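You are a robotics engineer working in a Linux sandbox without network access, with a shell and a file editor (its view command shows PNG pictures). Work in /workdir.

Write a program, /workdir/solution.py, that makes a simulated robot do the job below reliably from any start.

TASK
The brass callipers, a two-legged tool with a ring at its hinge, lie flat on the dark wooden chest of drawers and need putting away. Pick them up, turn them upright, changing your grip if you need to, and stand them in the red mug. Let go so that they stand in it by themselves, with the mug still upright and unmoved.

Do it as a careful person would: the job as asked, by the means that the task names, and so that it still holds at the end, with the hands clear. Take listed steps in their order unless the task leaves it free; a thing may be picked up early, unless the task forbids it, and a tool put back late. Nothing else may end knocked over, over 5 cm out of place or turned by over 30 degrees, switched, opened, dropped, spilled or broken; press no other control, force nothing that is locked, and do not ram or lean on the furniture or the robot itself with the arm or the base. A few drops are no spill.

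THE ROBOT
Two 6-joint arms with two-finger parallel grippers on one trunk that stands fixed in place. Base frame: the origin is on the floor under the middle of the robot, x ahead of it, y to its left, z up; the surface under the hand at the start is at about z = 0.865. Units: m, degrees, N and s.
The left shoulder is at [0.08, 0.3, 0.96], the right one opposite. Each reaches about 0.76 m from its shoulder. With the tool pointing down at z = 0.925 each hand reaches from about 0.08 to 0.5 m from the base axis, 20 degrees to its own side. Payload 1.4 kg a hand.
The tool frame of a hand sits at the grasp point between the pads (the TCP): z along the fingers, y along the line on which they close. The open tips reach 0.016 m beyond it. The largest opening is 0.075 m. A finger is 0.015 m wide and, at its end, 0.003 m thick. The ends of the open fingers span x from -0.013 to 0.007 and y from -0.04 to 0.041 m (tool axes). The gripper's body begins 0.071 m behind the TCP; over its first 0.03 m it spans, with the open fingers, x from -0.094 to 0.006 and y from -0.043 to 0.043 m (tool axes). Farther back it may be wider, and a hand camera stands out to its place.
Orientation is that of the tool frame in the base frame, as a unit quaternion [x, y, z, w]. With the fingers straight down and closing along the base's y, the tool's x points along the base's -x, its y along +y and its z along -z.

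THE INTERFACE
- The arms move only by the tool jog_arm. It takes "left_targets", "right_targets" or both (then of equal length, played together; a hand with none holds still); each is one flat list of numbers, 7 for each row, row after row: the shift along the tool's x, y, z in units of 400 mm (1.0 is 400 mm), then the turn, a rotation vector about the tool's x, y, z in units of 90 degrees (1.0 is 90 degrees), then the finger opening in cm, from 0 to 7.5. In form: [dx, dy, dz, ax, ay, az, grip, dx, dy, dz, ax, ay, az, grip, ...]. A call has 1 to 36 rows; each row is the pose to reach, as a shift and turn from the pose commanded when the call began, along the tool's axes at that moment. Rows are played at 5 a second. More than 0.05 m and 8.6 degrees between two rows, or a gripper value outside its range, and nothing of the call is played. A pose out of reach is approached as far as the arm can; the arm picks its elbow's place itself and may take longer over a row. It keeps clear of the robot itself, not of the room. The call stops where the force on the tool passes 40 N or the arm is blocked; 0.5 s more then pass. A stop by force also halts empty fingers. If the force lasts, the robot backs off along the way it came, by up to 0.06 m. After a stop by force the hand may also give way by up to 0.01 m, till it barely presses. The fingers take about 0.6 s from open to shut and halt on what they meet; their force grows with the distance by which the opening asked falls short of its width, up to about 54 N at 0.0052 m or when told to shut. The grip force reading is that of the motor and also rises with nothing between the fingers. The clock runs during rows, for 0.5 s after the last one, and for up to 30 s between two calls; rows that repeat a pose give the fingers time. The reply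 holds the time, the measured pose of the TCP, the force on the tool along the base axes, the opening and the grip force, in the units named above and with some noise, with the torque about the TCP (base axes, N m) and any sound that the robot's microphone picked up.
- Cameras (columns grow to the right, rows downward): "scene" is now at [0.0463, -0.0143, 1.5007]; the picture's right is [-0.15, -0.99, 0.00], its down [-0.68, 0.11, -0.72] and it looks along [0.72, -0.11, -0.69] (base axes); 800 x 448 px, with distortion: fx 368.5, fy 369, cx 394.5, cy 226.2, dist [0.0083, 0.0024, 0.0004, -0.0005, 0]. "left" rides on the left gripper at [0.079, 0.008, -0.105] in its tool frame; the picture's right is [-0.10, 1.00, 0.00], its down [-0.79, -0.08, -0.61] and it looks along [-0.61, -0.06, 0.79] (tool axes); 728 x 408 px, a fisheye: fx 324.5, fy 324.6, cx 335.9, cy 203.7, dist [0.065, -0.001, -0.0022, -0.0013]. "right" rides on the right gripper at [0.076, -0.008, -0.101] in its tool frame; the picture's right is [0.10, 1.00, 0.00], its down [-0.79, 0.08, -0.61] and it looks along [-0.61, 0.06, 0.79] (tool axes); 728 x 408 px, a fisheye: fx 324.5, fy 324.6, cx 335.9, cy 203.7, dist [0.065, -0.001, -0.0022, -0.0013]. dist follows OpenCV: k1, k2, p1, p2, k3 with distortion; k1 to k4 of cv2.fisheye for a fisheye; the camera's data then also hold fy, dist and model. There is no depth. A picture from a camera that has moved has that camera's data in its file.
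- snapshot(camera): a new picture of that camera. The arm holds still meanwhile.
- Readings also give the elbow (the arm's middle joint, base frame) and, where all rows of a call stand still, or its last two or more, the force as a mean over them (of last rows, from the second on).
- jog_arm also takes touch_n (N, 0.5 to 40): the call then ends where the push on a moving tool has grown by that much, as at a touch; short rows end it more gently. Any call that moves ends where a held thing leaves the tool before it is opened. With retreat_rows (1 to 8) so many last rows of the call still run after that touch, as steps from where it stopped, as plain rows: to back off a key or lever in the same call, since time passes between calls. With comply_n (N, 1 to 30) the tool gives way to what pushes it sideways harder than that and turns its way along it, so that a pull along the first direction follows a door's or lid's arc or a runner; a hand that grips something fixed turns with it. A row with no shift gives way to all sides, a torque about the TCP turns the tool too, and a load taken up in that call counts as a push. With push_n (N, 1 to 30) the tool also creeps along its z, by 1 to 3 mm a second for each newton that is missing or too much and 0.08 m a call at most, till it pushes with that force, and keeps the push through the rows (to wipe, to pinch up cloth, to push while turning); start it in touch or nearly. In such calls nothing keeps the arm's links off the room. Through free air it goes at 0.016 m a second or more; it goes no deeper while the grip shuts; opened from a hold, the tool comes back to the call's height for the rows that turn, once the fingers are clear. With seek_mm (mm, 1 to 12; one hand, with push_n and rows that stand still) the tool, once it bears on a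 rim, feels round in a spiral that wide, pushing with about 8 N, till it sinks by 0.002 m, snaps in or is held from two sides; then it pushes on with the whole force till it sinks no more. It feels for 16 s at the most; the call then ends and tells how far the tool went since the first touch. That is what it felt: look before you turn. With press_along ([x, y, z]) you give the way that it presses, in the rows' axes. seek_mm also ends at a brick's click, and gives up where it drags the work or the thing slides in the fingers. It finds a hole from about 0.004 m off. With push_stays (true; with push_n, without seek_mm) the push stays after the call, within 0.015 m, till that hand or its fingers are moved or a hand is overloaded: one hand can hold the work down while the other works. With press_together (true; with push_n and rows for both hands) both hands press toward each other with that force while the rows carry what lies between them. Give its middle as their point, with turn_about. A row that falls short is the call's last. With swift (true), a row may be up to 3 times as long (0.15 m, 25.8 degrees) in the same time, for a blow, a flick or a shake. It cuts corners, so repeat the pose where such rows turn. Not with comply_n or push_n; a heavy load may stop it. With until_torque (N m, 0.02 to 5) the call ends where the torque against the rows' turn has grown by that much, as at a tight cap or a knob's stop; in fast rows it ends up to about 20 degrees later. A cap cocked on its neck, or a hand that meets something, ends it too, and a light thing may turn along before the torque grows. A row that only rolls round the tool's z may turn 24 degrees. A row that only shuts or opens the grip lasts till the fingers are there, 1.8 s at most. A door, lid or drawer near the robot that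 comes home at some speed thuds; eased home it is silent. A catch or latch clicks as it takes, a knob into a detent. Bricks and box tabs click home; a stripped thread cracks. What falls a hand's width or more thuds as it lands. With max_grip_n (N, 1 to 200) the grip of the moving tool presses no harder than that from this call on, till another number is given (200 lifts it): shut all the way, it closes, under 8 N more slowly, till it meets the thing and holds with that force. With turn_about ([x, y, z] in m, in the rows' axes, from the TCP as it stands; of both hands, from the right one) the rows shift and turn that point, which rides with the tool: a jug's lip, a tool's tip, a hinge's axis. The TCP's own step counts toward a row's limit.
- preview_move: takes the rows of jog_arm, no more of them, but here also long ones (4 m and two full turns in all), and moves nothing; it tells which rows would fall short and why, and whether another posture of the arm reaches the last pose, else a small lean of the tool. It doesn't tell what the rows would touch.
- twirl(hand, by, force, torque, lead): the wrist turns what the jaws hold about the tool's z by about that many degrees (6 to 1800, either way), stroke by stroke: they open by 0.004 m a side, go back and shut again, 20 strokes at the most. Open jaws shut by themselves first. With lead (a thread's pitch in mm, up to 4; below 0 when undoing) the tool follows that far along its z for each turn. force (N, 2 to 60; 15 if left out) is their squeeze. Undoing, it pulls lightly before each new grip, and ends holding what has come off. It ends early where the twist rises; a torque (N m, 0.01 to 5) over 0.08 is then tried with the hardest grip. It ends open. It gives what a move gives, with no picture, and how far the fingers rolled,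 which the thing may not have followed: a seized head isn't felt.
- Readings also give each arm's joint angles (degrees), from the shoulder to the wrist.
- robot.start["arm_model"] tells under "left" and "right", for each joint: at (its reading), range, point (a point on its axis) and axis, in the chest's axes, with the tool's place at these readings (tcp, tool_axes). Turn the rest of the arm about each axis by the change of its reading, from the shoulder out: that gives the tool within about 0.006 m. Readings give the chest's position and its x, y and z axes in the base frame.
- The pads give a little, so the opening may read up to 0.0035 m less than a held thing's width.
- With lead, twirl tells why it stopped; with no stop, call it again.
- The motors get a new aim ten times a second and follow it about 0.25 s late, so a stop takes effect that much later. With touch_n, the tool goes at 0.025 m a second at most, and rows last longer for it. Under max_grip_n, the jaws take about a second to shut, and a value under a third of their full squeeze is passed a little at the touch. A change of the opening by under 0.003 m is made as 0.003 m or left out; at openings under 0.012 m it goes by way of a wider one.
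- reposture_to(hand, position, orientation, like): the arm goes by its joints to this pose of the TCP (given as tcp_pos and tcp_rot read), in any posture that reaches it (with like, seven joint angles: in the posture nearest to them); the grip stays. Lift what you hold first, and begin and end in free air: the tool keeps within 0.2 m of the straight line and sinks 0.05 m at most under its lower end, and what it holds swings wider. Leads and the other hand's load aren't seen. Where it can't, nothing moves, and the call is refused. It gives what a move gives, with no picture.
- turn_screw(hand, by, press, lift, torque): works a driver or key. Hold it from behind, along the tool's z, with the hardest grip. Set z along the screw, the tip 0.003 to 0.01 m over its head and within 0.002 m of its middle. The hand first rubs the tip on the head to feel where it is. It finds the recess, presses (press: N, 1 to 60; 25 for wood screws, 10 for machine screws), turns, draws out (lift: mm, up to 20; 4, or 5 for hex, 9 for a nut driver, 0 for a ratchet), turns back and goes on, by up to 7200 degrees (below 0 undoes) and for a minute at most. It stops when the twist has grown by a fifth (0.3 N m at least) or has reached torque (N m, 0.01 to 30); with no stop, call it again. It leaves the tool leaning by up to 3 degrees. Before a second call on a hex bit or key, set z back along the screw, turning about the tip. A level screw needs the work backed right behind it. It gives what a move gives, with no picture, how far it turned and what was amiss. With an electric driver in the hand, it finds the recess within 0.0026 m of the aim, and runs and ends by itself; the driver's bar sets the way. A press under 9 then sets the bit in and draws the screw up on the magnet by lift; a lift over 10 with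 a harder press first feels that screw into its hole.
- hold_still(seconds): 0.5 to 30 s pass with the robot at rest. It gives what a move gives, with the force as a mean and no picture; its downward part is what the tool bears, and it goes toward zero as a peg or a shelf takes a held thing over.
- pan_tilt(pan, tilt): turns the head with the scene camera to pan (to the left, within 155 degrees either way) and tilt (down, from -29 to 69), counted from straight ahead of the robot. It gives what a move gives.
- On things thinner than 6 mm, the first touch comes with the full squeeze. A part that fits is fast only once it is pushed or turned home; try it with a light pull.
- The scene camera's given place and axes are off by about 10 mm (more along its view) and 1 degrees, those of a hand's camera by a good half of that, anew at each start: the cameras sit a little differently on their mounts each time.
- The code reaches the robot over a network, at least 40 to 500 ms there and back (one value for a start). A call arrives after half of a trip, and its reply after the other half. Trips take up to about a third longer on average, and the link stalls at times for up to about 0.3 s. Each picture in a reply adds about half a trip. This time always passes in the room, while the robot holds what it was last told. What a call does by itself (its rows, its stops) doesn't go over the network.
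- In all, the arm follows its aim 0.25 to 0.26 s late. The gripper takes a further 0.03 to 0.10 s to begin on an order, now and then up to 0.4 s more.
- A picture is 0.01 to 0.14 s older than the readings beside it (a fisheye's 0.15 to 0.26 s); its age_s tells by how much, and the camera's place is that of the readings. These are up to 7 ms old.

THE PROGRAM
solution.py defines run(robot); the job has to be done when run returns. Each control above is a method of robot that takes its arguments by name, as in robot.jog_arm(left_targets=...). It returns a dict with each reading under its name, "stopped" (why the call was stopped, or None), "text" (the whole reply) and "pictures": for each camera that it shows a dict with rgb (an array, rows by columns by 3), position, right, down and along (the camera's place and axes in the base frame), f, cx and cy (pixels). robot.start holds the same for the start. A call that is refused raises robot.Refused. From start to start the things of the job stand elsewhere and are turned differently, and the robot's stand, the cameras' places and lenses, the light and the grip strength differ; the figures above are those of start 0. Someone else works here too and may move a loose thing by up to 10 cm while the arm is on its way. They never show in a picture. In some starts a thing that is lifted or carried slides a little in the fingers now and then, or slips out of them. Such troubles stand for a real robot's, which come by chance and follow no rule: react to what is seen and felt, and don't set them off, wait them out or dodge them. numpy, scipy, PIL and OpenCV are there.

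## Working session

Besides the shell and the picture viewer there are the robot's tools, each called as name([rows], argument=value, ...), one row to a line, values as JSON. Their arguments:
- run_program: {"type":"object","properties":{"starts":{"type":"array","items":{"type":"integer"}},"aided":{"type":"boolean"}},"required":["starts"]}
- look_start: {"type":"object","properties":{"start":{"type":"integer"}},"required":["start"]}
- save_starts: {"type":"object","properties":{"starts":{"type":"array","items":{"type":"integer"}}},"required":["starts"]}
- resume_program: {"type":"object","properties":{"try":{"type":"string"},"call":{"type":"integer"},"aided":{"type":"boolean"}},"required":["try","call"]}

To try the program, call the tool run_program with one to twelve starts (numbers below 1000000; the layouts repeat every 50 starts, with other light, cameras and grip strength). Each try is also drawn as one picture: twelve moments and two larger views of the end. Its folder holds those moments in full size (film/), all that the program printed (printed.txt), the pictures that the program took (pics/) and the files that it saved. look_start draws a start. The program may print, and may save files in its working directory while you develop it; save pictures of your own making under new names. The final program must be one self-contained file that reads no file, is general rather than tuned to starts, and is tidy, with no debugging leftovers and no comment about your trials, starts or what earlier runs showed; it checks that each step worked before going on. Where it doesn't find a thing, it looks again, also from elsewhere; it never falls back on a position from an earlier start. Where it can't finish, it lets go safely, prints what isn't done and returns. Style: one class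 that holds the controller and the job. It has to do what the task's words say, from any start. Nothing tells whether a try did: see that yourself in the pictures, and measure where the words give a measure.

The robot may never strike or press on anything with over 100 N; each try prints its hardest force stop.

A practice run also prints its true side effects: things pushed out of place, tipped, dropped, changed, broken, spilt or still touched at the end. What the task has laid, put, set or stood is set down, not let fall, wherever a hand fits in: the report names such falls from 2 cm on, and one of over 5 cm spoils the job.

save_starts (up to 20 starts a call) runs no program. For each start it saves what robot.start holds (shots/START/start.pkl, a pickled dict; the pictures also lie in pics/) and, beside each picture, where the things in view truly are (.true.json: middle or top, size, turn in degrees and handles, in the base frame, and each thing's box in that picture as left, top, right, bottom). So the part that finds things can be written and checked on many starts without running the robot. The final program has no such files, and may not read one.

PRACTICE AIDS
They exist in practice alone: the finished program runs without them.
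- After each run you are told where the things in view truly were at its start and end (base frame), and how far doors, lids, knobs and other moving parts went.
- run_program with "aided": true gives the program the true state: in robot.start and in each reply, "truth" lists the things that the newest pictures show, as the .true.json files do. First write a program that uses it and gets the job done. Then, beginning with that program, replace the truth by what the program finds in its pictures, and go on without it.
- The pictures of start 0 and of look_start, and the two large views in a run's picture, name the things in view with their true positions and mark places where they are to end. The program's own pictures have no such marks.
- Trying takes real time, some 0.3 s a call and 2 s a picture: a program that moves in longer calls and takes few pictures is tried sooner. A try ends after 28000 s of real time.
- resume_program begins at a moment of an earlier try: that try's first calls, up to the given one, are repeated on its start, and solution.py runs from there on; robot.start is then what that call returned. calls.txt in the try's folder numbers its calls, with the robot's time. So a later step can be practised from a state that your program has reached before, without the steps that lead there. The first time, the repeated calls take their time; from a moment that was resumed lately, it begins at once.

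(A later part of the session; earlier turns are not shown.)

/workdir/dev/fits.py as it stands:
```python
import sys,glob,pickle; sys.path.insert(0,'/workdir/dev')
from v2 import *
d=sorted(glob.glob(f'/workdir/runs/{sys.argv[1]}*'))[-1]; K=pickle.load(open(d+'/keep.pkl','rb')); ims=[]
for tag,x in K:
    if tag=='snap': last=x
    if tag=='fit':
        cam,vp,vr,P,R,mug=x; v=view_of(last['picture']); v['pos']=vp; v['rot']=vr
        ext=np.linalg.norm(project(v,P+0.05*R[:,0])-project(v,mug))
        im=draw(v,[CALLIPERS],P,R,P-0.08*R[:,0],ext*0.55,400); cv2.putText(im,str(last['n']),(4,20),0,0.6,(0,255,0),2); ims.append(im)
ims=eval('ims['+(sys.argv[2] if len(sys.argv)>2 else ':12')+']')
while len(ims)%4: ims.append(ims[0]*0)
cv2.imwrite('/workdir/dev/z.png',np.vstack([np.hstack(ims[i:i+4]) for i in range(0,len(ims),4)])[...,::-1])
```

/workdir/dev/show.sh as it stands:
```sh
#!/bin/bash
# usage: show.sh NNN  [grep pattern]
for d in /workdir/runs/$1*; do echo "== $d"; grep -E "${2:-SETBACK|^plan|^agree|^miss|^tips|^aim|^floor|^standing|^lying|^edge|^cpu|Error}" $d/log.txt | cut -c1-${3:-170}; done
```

```bash
cd /workdir; dev/show.sh 012_start2 '^tips|^aim|^floor|^stand|^lying|^follow|^miss' 140;  dev/show.sh 012_start8 '^plan|^tips|^aim|^floor|^stand|^lying|^follow|^miss' 140; grep -v '^mug\|^edge\|^standing' runs/012_start4/log.txt | tail -n +6 | cut -c1-260
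```

```text
== /workdir/runs/012_start2
standing 0.151 (248, 33, 90, -0.010)
lying 0.520 [0.6068, -0.1164, 0.87] -0.676 0.971
follow 0.980 [0.6129, -0.1208, 0.867] [-1.4, 1.5, 3.0]mm [0.6942, -0.2269, 0.5602] 0.853
standing 0.095 (352, 33, 30, 0)
lying 0.560 [0.5121, -0.1793, 0.87] -0.054 0.989
follow 0.840 [0.513, -0.1794, 0.8647] [3.0, 2.4, 0.4]mm [-0.1502, -0.1747, -0.0382] 0.489
follow 0.870 [0.5084, -0.18, 0.8699] [-4.6, -0.7, -0.6]mm [0.1125, -0.6866, -0.0443] 0.463
miss [5.8, 0.2, 0.1]mm
follow 0.860 [0.5076, -0.1785, 0.8704] [-0.8, 1.5, 0.5]mm [0.2269, 0.0026, 0.1854] 0.517
follow 0.860 [0.5076, -0.177, 0.8704] [-0.0, 1.5, -0.3]mm [0.1714, -0.5135, 0.1652] 0.478
miss [1.2, 2.5, 0.2]mm
tips [-4.1, -3.5, 58.4]mm axis [0.1123, 0.1379, 0.9841] hinge in tool [-5.8, -3.0, 4.1]mm
aim [-10.2, 1.4, 58.4]mm
tips [3.5, 3.3, 25.5]mm axis [0.0997, 0.1448, 0.9844] hinge in tool [-6.7, -1.6, 3.6]mm
aim [-0.3, -1.1, 25.5]mm
floor 0.002
standing 0.633 (40, 33, 90, -0.010)
lying 0.200 [0.6248, 0.0118, 0.87] 26.575 0.489
== /workdir/runs/012_start8
standing 0.135 (104, 27, 30, 0)
lying 0.530 [0.6293, -0.0105, 0.87] 0.231 0.956
plan 3.582 (right, [-90.0, -20.0, 0.0]mm, 0, 22) [[0.6293, -0.0105, 0.87], [0.5693, -0.0107, 0.87], [0.4643, 0.0495, 0.87]] [0.2, 70.2] edge
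follow 0.840 [0.6201, -0.0097, 0.8821] [-17.8, -5.1, -1.2]mm [0.1672, -0.1391, 0.3506] 0.876
standing 0.145 (88, 27, 30, -0.010)
lying 0.520 [0.4948, 0.0485, 0.87] 69.385 0.922
plan 0.400 (right, [-90.0, 20.0, 0.0]mm, 0, 6) [[0.4948, 0.0485, 0.87], [0.4948, 0.0485, 0.87], [0.4648, 0.0485, 0.87]] [69.4, 69.4] edge 0.
lying 0.530 [0.4949, 0.0488, 0.87] 69.458 0.920
follow 0.970 [0.4746, 0.0473, 0.8728] [1.8, -3.3, -0.2]mm [-0.7202, 0.0182, -1.2331] 0.871
standing 0.132 (88, 27, 30, -0.010)
lying 0.600 [0.4423, 0.0539, 0.87] 70.645 0.918
follow 0.900 [0.4424, 0.0411, 0.8652] [3.1, 0.2, 1.3]mm [0.5036, -0.5156, 0.3095] 0.518
follow 0.900 [0.4399, 0.0369, 0.8734] [-2.4, -4.3, -0.2]mm [0.809, -0.6125, -0.0082] 0.484
miss [4.4, 0.1, 0.4]mm
follow 0.930 [0.4384, 0.0349, 0.8738] [-1.5, -2.0, 0.4]mm [0.314, -0.3604, -0.127] 0.492
follow 0.920 [0.4369, 0.0354, 0.8737] [-1.5, 0.5, 1.0]mm [-0.2467, -0.4119, -0.0112] 0.465
miss [0.6, 0.9, -1.0]mm
tips [9.6, -1.4, 60.6]mm axis [0.1964, -0.0394, 0.9797] hinge in tool [-19.2, 10.4, 16.8]mm
aim [6.5, 1.4, 60.6]mm
tips [7.8, 0.3, 26.8]mm axis [0.1915, -0.0237, 0.9812] hinge in tool [-22.5, 14.7, 17.6]mm
aim [3.4, 2.6, 26.8]mm
tips [3.8, 0.2, 23.1]mm axis [0.1933, -0.0246, 0.9808] hinge in tool [-24.1, 15.8, 18.3]mm
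aim [-0.2, 1.3, 23.1]mm
floor 0.015
standing 0.488 (352, 33, 90, -0.010)
lying 0.280 [0.6934, 0.1654, 0.87] 0.471 0.575
#6 snap scene ((0.623, -0.020, 0.872), -90.000, 88) (0.487, 0.204, 0.872)
lying 0.350 [0.6519, -0.0243, 0.87] -0.262 0.839
plan 3.763 (right, [-75.0, -17.5, 0.0]mm, 0, 30) [[0.6519, -0.0243, 0.87], [0.6519, -0.0243, 0.87], [0.4719, -0.0843, 0.87]] [-0.3, -70.3] edge 0.393
#7 t16 r (0.548, -0.024, 0.933) err (0.400, -1.100, 5.600) (0.400, -0.400, 0.000) F (-8.500, -6.500, -2.700) gap 33.4 
#8 snap scene ((0.623, -0.020, 0.872), -90.000, 88) (0.487, 0.204, 0.872)
#9 snap right ((0.623, -0.020, 0.872), -90.000, 88) (0.487, 0.204, 0.872)
mount [1.3, 1.2, -2.7]mm
inspect 0.690 [0.6634, -0.0207, 0.8749] [-1.4, -2.2, -0.1] 0.944
agree [11.5, 3.6, 0.0]mm -0.034
#10 t18 r (0.580, -0.039, 0.898) err (-0.900, 0.400, 5.200) (0.200, -0.600, -0.400) F (0.500, 0.900, 1.100) gap 33.4 
#11 t19 r (0.580, -0.039, 0.898) err (-0.200, 0.600, 1.400) (-0.100, -0.100, 0.300) F (-7.100, -3.200, -1.600) gap 33.4 
#12 snap right ((0.623, -0.020, 0.872), -90.000, 88) (0.487, 0.204, 0.872)
follow 0.880 [0.6638, -0.0196, 0.8728] [0.4, 1.1, -2.1]mm [0.29, 0.3847, 0.5495] 0.833
#13 t21 r (0.580, -0.039, 0.898) err (-0.100, 1.400, 1.200) (-0.100, -0.200, 0.300) F (-7.400, -2.900, -0.600) gap 33.4 
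#14 t22 r (0.580, -0.039, 0.876) err (0.900, 1.300, 7.300) (0.100, -0.500, 0.200) F (5.400, 3.400, 5.700) gap 33.4 
#15 t23 r (0.580, -0.039, 0.871) err (0.800, 1.300, 11.900) (0.100, -0.500, 0.200) F (5.400, 4.700, 7.000) gap 33.4 
#16 t24 r (0.580, -0.039, 0.878) err (0.800, 1.300, 5.000) (0.100, -0.500, 0.200) F (-1.900, -0.900, 1.300) gap 33.4 
#17 t26 r (0.580, -0.039, 0.878) err (1.200, 0.300, 5.000) (0.200, -0.300, 0.300) F (-1.300, -0.800, 1.800) gap 8.0 
#18 t32 r (0.438, -0.009, 0.878) err (15.800, -2.100, 8.200) (1.000, -2.500, 4.400) F (4.600, 2.600, 4.500) gap 8.0 ['right hand out of reach, approached as far as the arm can: row 27 (row 27: joint 4 at its end (1 is at the shoulder); short by 0.004 m and 4.0
#19 t33 r (0.454, -0.011, 0.886) err (0.000, 0.000, 0.000) (0.000, 0.000, 0.000) F (4.600, 2.900, 3.600) gap 8.0 
#20 t35 r (0.454, -0.011, 0.886) err (3.300, 2.700, 0.400) (0.500, -1.000, -0.400) F (4.300, 2.000, 4.700) gap 27.7 
#21 t36 r (0.454, -0.011, 0.916) err (-8.200, -2.100, -18.200) (-1.300, 3.100, -0.600) F (5.100, 6.500, 1.800) gap 27.7 
SETBACK the right arm fell short
#22 t39 r (0.250, -0.360, 0.990) err (-7.900, 1.700, 0.700) (-1.000, 3.500, -0.600) F (0.500, 1.300, -3.300) gap 27.7 
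#23 t40 r (0.250, -0.360, 0.990) err (0.100, -0.200, 4.200) (-0.300, -0.300, 0.200) F (3.600, 0.300, 1.500) gap 27.7 
#24 snap scene ((0.488, -0.045, 0.870), -158.000, 90) (0.487, 0.204, 0.872)
lying 0.460 [0.5009, -0.0773, 0.87] -67.729 0.932
plan 2.139 (right, [0.0, 0.0, 0.0]mm, 180, 18) [[0.5009, -0.0773, 0.87], [0.5009, -0.0773, 0.87], [0.4559, 0.0277, 0.87]] [-67.7, -137.7] edge 0.405
#25 t46 r (0.485, -0.110, 0.935) err (-2.100, -0.900, 9.300) (-0.100, -0.900, -0.100) F (-8.000, -3.400, -2.900) gap 46.0 
#26 t47 r (0.485, -0.110, 0.935) err (-1.200, 0.900, 1.300) (-0.000, 0.100, 0.100) F (-7.300, -3.500, -2.100) gap 46.0 
#27 snap scene ((0.488, -0.045, 0.870), -158.000, 90) (0.487, 0.204, 0.872)
#28 snap right ((0.488, -0.045, 0.870), -158.000, 90) (0.487, 0.204, 0.872)
inspect 0.460 [0.4994, -0.0776, 0.8696] [-3.9, -2.5, -0.1] 0.883
agree [-1.3, -0.4, -0.0]mm -0.099
#29 t49 r (0.500, -0.081, 0.897) err (-0.800, 2.300, 1.700) (0.400, 0.100, -0.000) F (-10.200, -5.500, -2.200) gap 46.0 
#30 t50 r (0.500, -0.081, 0.897) err (-0.400, 1.400, 1.400) (0.400, 0.100, -0.000) F (-2.200, -2.100, -0.500) gap 46.0 
#31 t51 r (0.500, -0.081, 0.897) err (0.300, 0.200, 1.300) (-0.100, -0.200, 0.000) F (-1.900, 0.000, 0.800) gap 46.0 
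#32 snap right ((0.488, -0.045, 0.870), -158.000, 90) (0.487, 0.204, 0.872)
follow 0.700 [0.4995, -0.075, 0.8696] [0.0, 2.6, -0.1]mm [0.6859, 0.4153, 1.2038] 0.920
#33 t52 r (0.500, -0.078, 0.897) err (0.100, -0.900, 0.800) (-0.200, -0.100, 0.100) F (1.500, -0.600, 0.500) gap 46.0 
#34 t54 r (0.500, -0.078, 0.875) err (1.000, -0.800, 8.500) (0.100, -0.400, 0.100) F (4.700, 1.500, 6.000) gap 46.0 
#35 t55 r (0.500, -0.078, 0.870) err (0.600, -0.400, 13.200) (0.200, -0.800, 0.200) F (-3.700, -1.900, 5.400) gap 46.0 
#36 t56 r (0.500, -0.078, 0.879) err (0.600, -0.400, 5.200) (0.100, -0.700, 0.200) F (-9.600, -5.000, -0.100) gap 46.0 
#37 snap right ((0.488, -0.045, 0.870), -158.000, 90) (0.487, 0.204, 0.872)
follow 0.620 [0.5002, -0.0756, 0.8715] [0.8, -0.6, -1.8]mm [0.3837, 0.284, 0.1651] 0.891
miss [1.5, -0.5, 1.4]mm
#38 t58 r (0.500, -0.078, 0.879) err (-1.000, -1.600, 4.900) (-0.400, -0.000, 0.200) F (2.600, 1.000, 4.400) gap 20.9 
#39 t65 r (0.451, 0.024, 0.879) err (3.400, -3.200, 6.000) (-0.300, -1.200, 0.500) F (-8.700, -7.200, 0.700) gap 20.9 
#40 t66 r (0.451, 0.024, 0.885) err (2.000, -1.300, 0.200) (-0.300, -1.300, 0.300) F (7.100, 3.400, 5.600) gap 20.9 
#41 t66 r (0.452, 0.023, 0.885) err (0.600, -0.500, -0.300) (-0.400, -1.200, 0.400) F (-4.000, -4.400, 1.900) gap 20.9 
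#42 t68 r (0.452, 0.023, 0.885) err (1.400, -1.300, 0.400) (-0.400, -1.300, 0.300) F (2.800, 2.200, 1.400) gap 39.9 
#43 t70 r (0.452, 0.023, 0.915) err (-2.100, 0.600, -8.300) (-0.500, -0.500, 0.500) F (-3.700, -3.900, -2.200) gap 39.9 
#44 t71 r (0.452, 0.023, 0.935) err (-2.600, 0.500, -18.400) (-1.300, 0.400, 0.500) F (-2.300, -3.000, -0.900) gap 39.9 
#45 t74 r (0.250, -0.360, 0.990) err (2.600, 0.000, -6.800) (-1.000, -0.200, 0.300) F (3.200, -0.200, 0.800) gap 39.9 
#46 snap scene ((0.482, 0.045, 0.870), 131.000, 90) (0.487, 0.204, 0.872)
lying 0.470 [0.4539, 0.0211, 0.87] -139.118 0.957
SETBACK no clear way for the left hand
#47 snap scene ((0.482, 0.045, 0.870), 131.000, 90) (0.487, 0.204, 0.872)
lying 0.480 [0.4541, 0.0213, 0.87] -138.861 0.964
#48 t81 l (0.469, 0.086, 0.936) err (1.000, 1.300, 6.700) (-0.300, -0.600, 0.400) F (-0.400, 0.400, 2.600) gap 46.0 
#49 t82 l (0.469, 0.086, 0.936) err (0.000, 0.500, 0.100) (0.100, -0.200, -0.100) F (-0.500, 1.000, 0.700) gap 46.0 
#50 snap scene ((0.482, 0.045, 0.870), 131.000, 90) (0.487, 0.204, 0.872)
#51 snap left ((0.482, 0.045, 0.870), 131.000, 90) (0.487, 0.204, 0.872)
mount [10.7, 1.8, -10.3]mm
inspect 0.570 [0.4579, 0.0131, 0.869] [-1.1, -2.8, 3.5] 0.891
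agree [2.4, -6.6, -0.0]mm 3.482
#52 t86 l (0.457, 0.014, 0.897) err (-1.900, -0.200, -3.200) (0.200, 0.500, -0.000) F (-7.400, 7.500, -0.900) gap 46.0 
#53 t87 l (0.457, 0.014, 0.897) err (-0.500, -0.600, -3.800) (-0.000, 0.000, -0.100) F (2.700, -1.700, 0.100) gap 46.0 
#54 t88 l (0.457, 0.014, 0.897) err (-1.500, 0.600, -3.300) (0.200, 0.500, -0.000) F (-1.000, 0.600, -0.600) gap 46.0 
#55 t89 l (0.457, 0.014, 0.897) err (0.800, -0.300, 0.600) (0.200, -0.100, -0.100) F (1.500, -1.700, 0.000) gap 46.0 
#56 snap left ((0.482, 0.045, 0.870), 131.000, 90) None
follow 0.700 [0.4512, 0.0167, 0.8718] [-6.7, 3.6, 2.8]mm [1.2735, -0.8158, 0.111] 0.428
#57 t90 l (0.449, 0.018, 0.897) err (1.100, 0.900, -5.100) (0.700, 0.500, -0.200) F (6.900, -5.700, 0.900) gap 46.0 
#58 t92 l (0.449, 0.018, 0.875) err (1.200, 1.000, 11.200) (0.400, -0.300, -0.100) F (5.400, -5.300, 6.500) gap 46.0 
#59 t93 l (0.449, 0.018, 0.870) err (0.900, 1.100, 16.000) (0.200, -0.800, -0.100) F (-0.800, 0.600, 4.800) gap 46.0 
#60 t94 l (0.449, 0.018, 0.881) err (1.000, 1.700, 7.500) (0.200, -0.800, -0.100) F (-6.200, 6.100, -0.400) gap 46.0 
#61 snap left ((0.482, 0.045, 0.870), 131.000, 90) None
follow 0.780 [0.4535, 0.019, 0.876] [2.3, 2.3, -1.7]mm [0.116, -0.5937, 0.4828] 0.403
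miss [2.0, 1.9, 1.9]mm
#62 t96 l (0.449, 0.018, 0.881) err (1.500, 1.300, 7.300) (0.200, -0.800, -0.000) F (-3.600, 3.500, 0.100) gap 20.5 
#63 t97 l (0.449, 0.018, 0.931) err (1.200, 1.200, 3.600) (0.200, -0.700, -0.100) F (-5.800, 6.700, -2.400) gap 20.5 
#64 t100 l (0.449, 0.018, 1.120) err (3.000, -3.900, -54.500) (2.300, 3.400, -0.300) F (-7.200, 6.300, -7.900) gap 20.5 ['left hand out of reach, approached as far as the arm can: row 11 (row 11: joint 4 at its end (1 is at the shoulder); short by 0.008 m and 
SETBACK the left arm fell short
#65 t105 l (0.250, 0.360, 0.990) err (-1.400, 4.800, 8.700) (0.900, -0.200, -0.700) F (-0.500, -1.400, -1.900) gap 20.5 
#66 t106 l (0.250, 0.360, 0.990) err (-1.900, 0.400, 2.100) (-0.200, 0.100, 0.400) F (1.300, 1.000, 1.900) gap 20.5 
#67 snap scene ((0.216, 0.358, 0.968), -94.000, 75) None
lying 0.160 [0.6686, -0.0026, 0.87] -83.160 0.517
SETBACK no way to bring the callipers within reach
cpu 12.340
```

View /workdir/runs/012_start4/film.png

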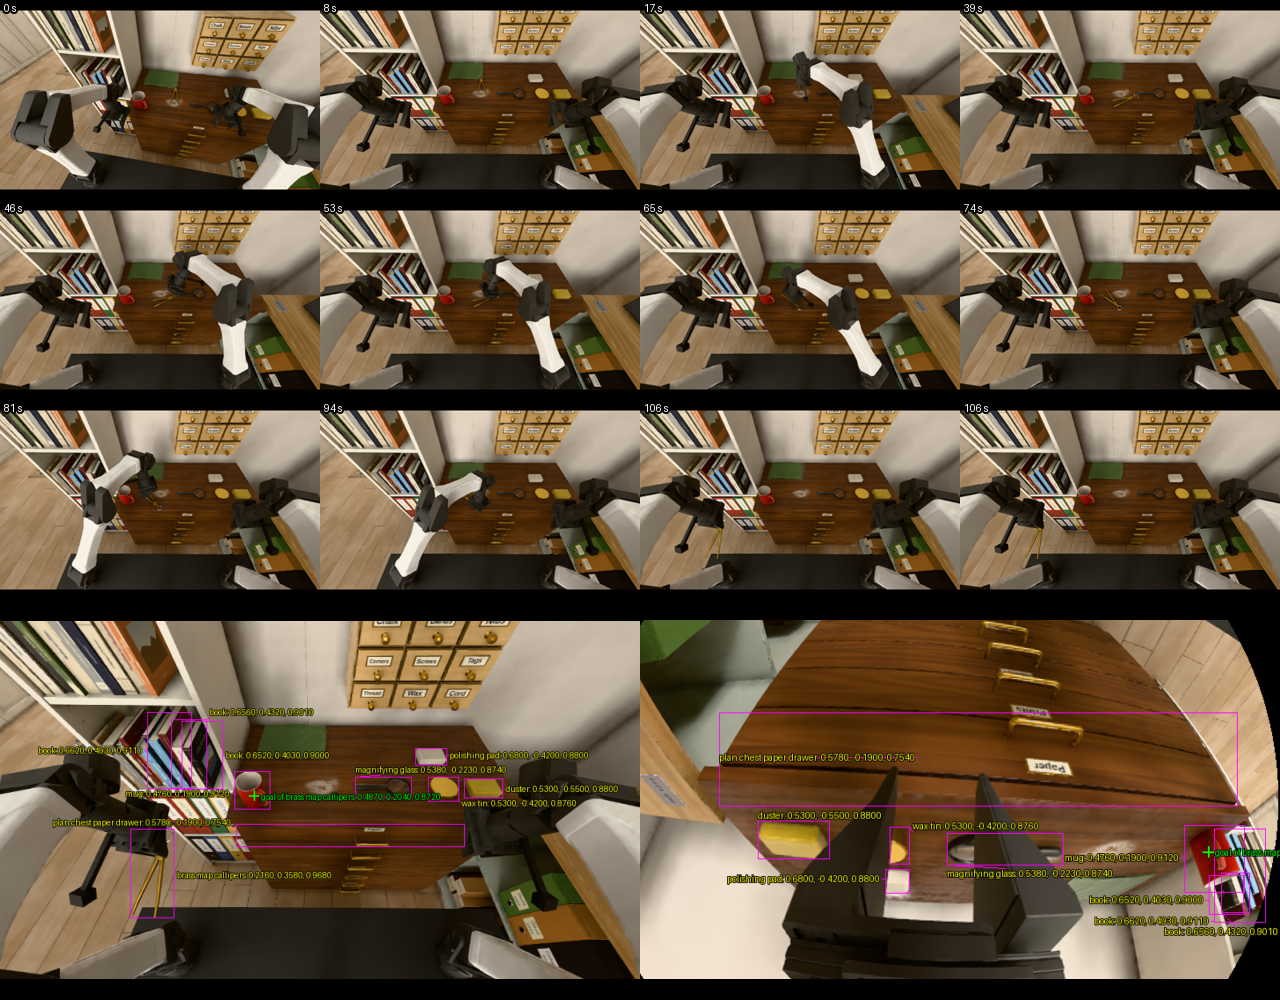

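```bash
cd /workdir; python3 dev/fits.py 012_start8; grep -A200 '^miss \[0.6' runs/012_start8/log.txt | grep -v '^edge' | cut -c1-175 | head -52
```

```text
miss [0.6, 0.9, -1.0]mm
#75 t96 l (0.439, 0.036, 0.879) err (-0.800, 0.900, 5.100) (0.100, -0.400, 0.100) F (-2.600, 1.000, 0.000) gap 21.0 
#76 t98 l (0.439, 0.036, 0.929) err (-2.000, 0.900, -5.000) (0.700, 0.600, 0.100) F (1.500, -0.200, -2.100) gap 21.0 
#77 t102 l (0.557, 0.144, 1.160) err (-3.300, -4.100, -3.600) (0.600, 1.200, 0.000) F (-1.100, -1.600, -1.600) gap 21.0 
#78 t104 l (0.557, 0.144, 1.135) err (-2.900, -4.300, -2.400) (0.500, 1.100, 0.100) F (3.300, -2.200, 1.300) gap 21.0 
#79 snap scene ((0.555, 0.136, 1.104), -103.000, 11) None
mug 0.810 [0.5422, 0.1508, 0.865] [93.9, 2.5, -0.0]mm (0.579, 1.000)
held scene ([35.5, 9.3, 4.1]mm, [1.8, -15.1, 0.5], 0.710)
tips [9.6, -1.4, 60.6]mm axis [0.1964, -0.0394, 0.9797] hinge in tool [-19.2, 10.4, 16.8]mm
aim [6.5, 1.4, 60.6]mm
#80 t106 l (0.548, 0.141, 1.096) err (2.000, 1.600, 1.700) (0.500, 1.000, 0.100) F (7.000, -2.400, 2.100) gap 21.0 
#81 t106 l (0.549, 0.140, 1.097) err (-0.300, 0.100, -1.600) (0.400, 1.100, -0.100) F (3.000, -1.100, 0.600) gap 21.0 
#82 snap scene ((0.550, 0.138, 1.068), -103.000, 11) None
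mug 0.790 [0.5418, 0.1508, 0.865] [87.0, 6.3, -0.0]mm (0.584, 1.000)
held scene ([40.8, 11.8, 5.0]mm, [1.1, -15.9, -1.0], 0.707)
tips [7.8, 0.3, 26.8]mm axis [0.1915, -0.0237, 0.9812] hinge in tool [-22.5, 14.7, 17.6]mm
aim [3.4, 2.6, 26.8]mm
#83 t107 l (0.545, 0.139, 1.093) err (-0.700, 1.700, -2.600) (0.600, 1.400, 0.000) F (0.400, 0.400, 0.100) gap 21.0 
#84 t108 l (0.544, 0.139, 1.090) err (-0.100, 0.100, 0.200) (0.500, 1.200, -0.100) F (4.900, -0.900, 0.700) gap 21.0 
#85 snap scene ((0.545, 0.137, 1.062), -103.000, 11) None
mug 0.780 [0.5417, 0.1508, 0.865] [66.4, 5.8, -0.0]mm (0.579, 0.966)
held scene ([40.7, 11.8, 8.0]mm, [0.6, -14.5, -1.9], 0.648)
tips [3.8, 0.2, 23.1]mm axis [0.1933, -0.0246, 0.9808] hinge in tool [-24.1, 15.8, 18.3]mm
aim [-0.2, 1.3, 23.1]mm
#86 t109 l (0.544, 0.138, 1.076) err (-1.000, -0.000, 5.800) (0.300, 0.500, -0.100) F (1.300, -0.300, 3.100) gap 21.0 
#87 t111 l (0.544, 0.138, 1.056) err (-0.500, -1.100, 5.600) (0.200, 0.100, -0.100) F (0.400, 0.500, 2.300) gap 21.0 
#88 t112 l (0.544, 0.138, 1.028) err (-0.900, 0.800, -0.100) (0.300, -0.100, -0.000) F (3.100, -0.800, 2.200) gap 21.0 
#89 t114 l (0.544, 0.138, 0.994) err (1.300, 0.300, 0.600) (0.300, -0.100, 0.100) F (0.200, -0.600, 3.300) gap 21.0 
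#90 t115 l (0.544, 0.138, 0.990) err (2.800, -0.300, 4.500) (0.000, -0.800, -0.000) F (-0.400, 0.200, 3.000) gap 21.0 
floor 0.015
#91 snap scene ((0.548, 0.134, 0.966), -103.000, 9) None
#92 snap right ((0.548, 0.134, 0.966), -103.000, 9) (0.541, 0.143, 0.872)
#93 t116 l (0.544, 0.138, 0.994) err (2.600, -0.600, 0.700) (0.000, -0.800, -0.000) F (0.700, 0.100, 0.800) gap 21.0 
#94 t117 l (0.544, 0.138, 0.994) err (2.700, -0.300, 0.600) (0.100, -0.800, 0.100) F (0.900, -0.400, 0.900) gap 49.8 
#95 snap right ((0.566, 0.134, 0.956), -111.000, 28) (0.541, 0.143, 0.872)
#96 t119 l (0.467, 0.161, 1.009) err (7.300, 0.200, 1.100) (-0.100, -1.200, -0.100) F (3.900, -1.000, 0.200) gap 49.8 
#97 t122 l (0.250, 0.360, 0.990) err (2.800, 0.700, -0.800) (-0.100, -0.600, -0.000) F (-2.100, -3.000, -3.500) gap 49.8 
#98 snap scene ((0.566, 0.134, 0.956), -111.000, 28) (0.541, 0.143, 0.872)
mug 0.750 [0.5419, 0.1508, 0.865] [0.1112, -0.0003, -0.0] (0.579, 0.965)
standing 0.488 (352, 33, 90, -0.010)
lying 0.280 [0.6934, 0.1654, 0.87] 0.471 0.575
cpu 14.150
```

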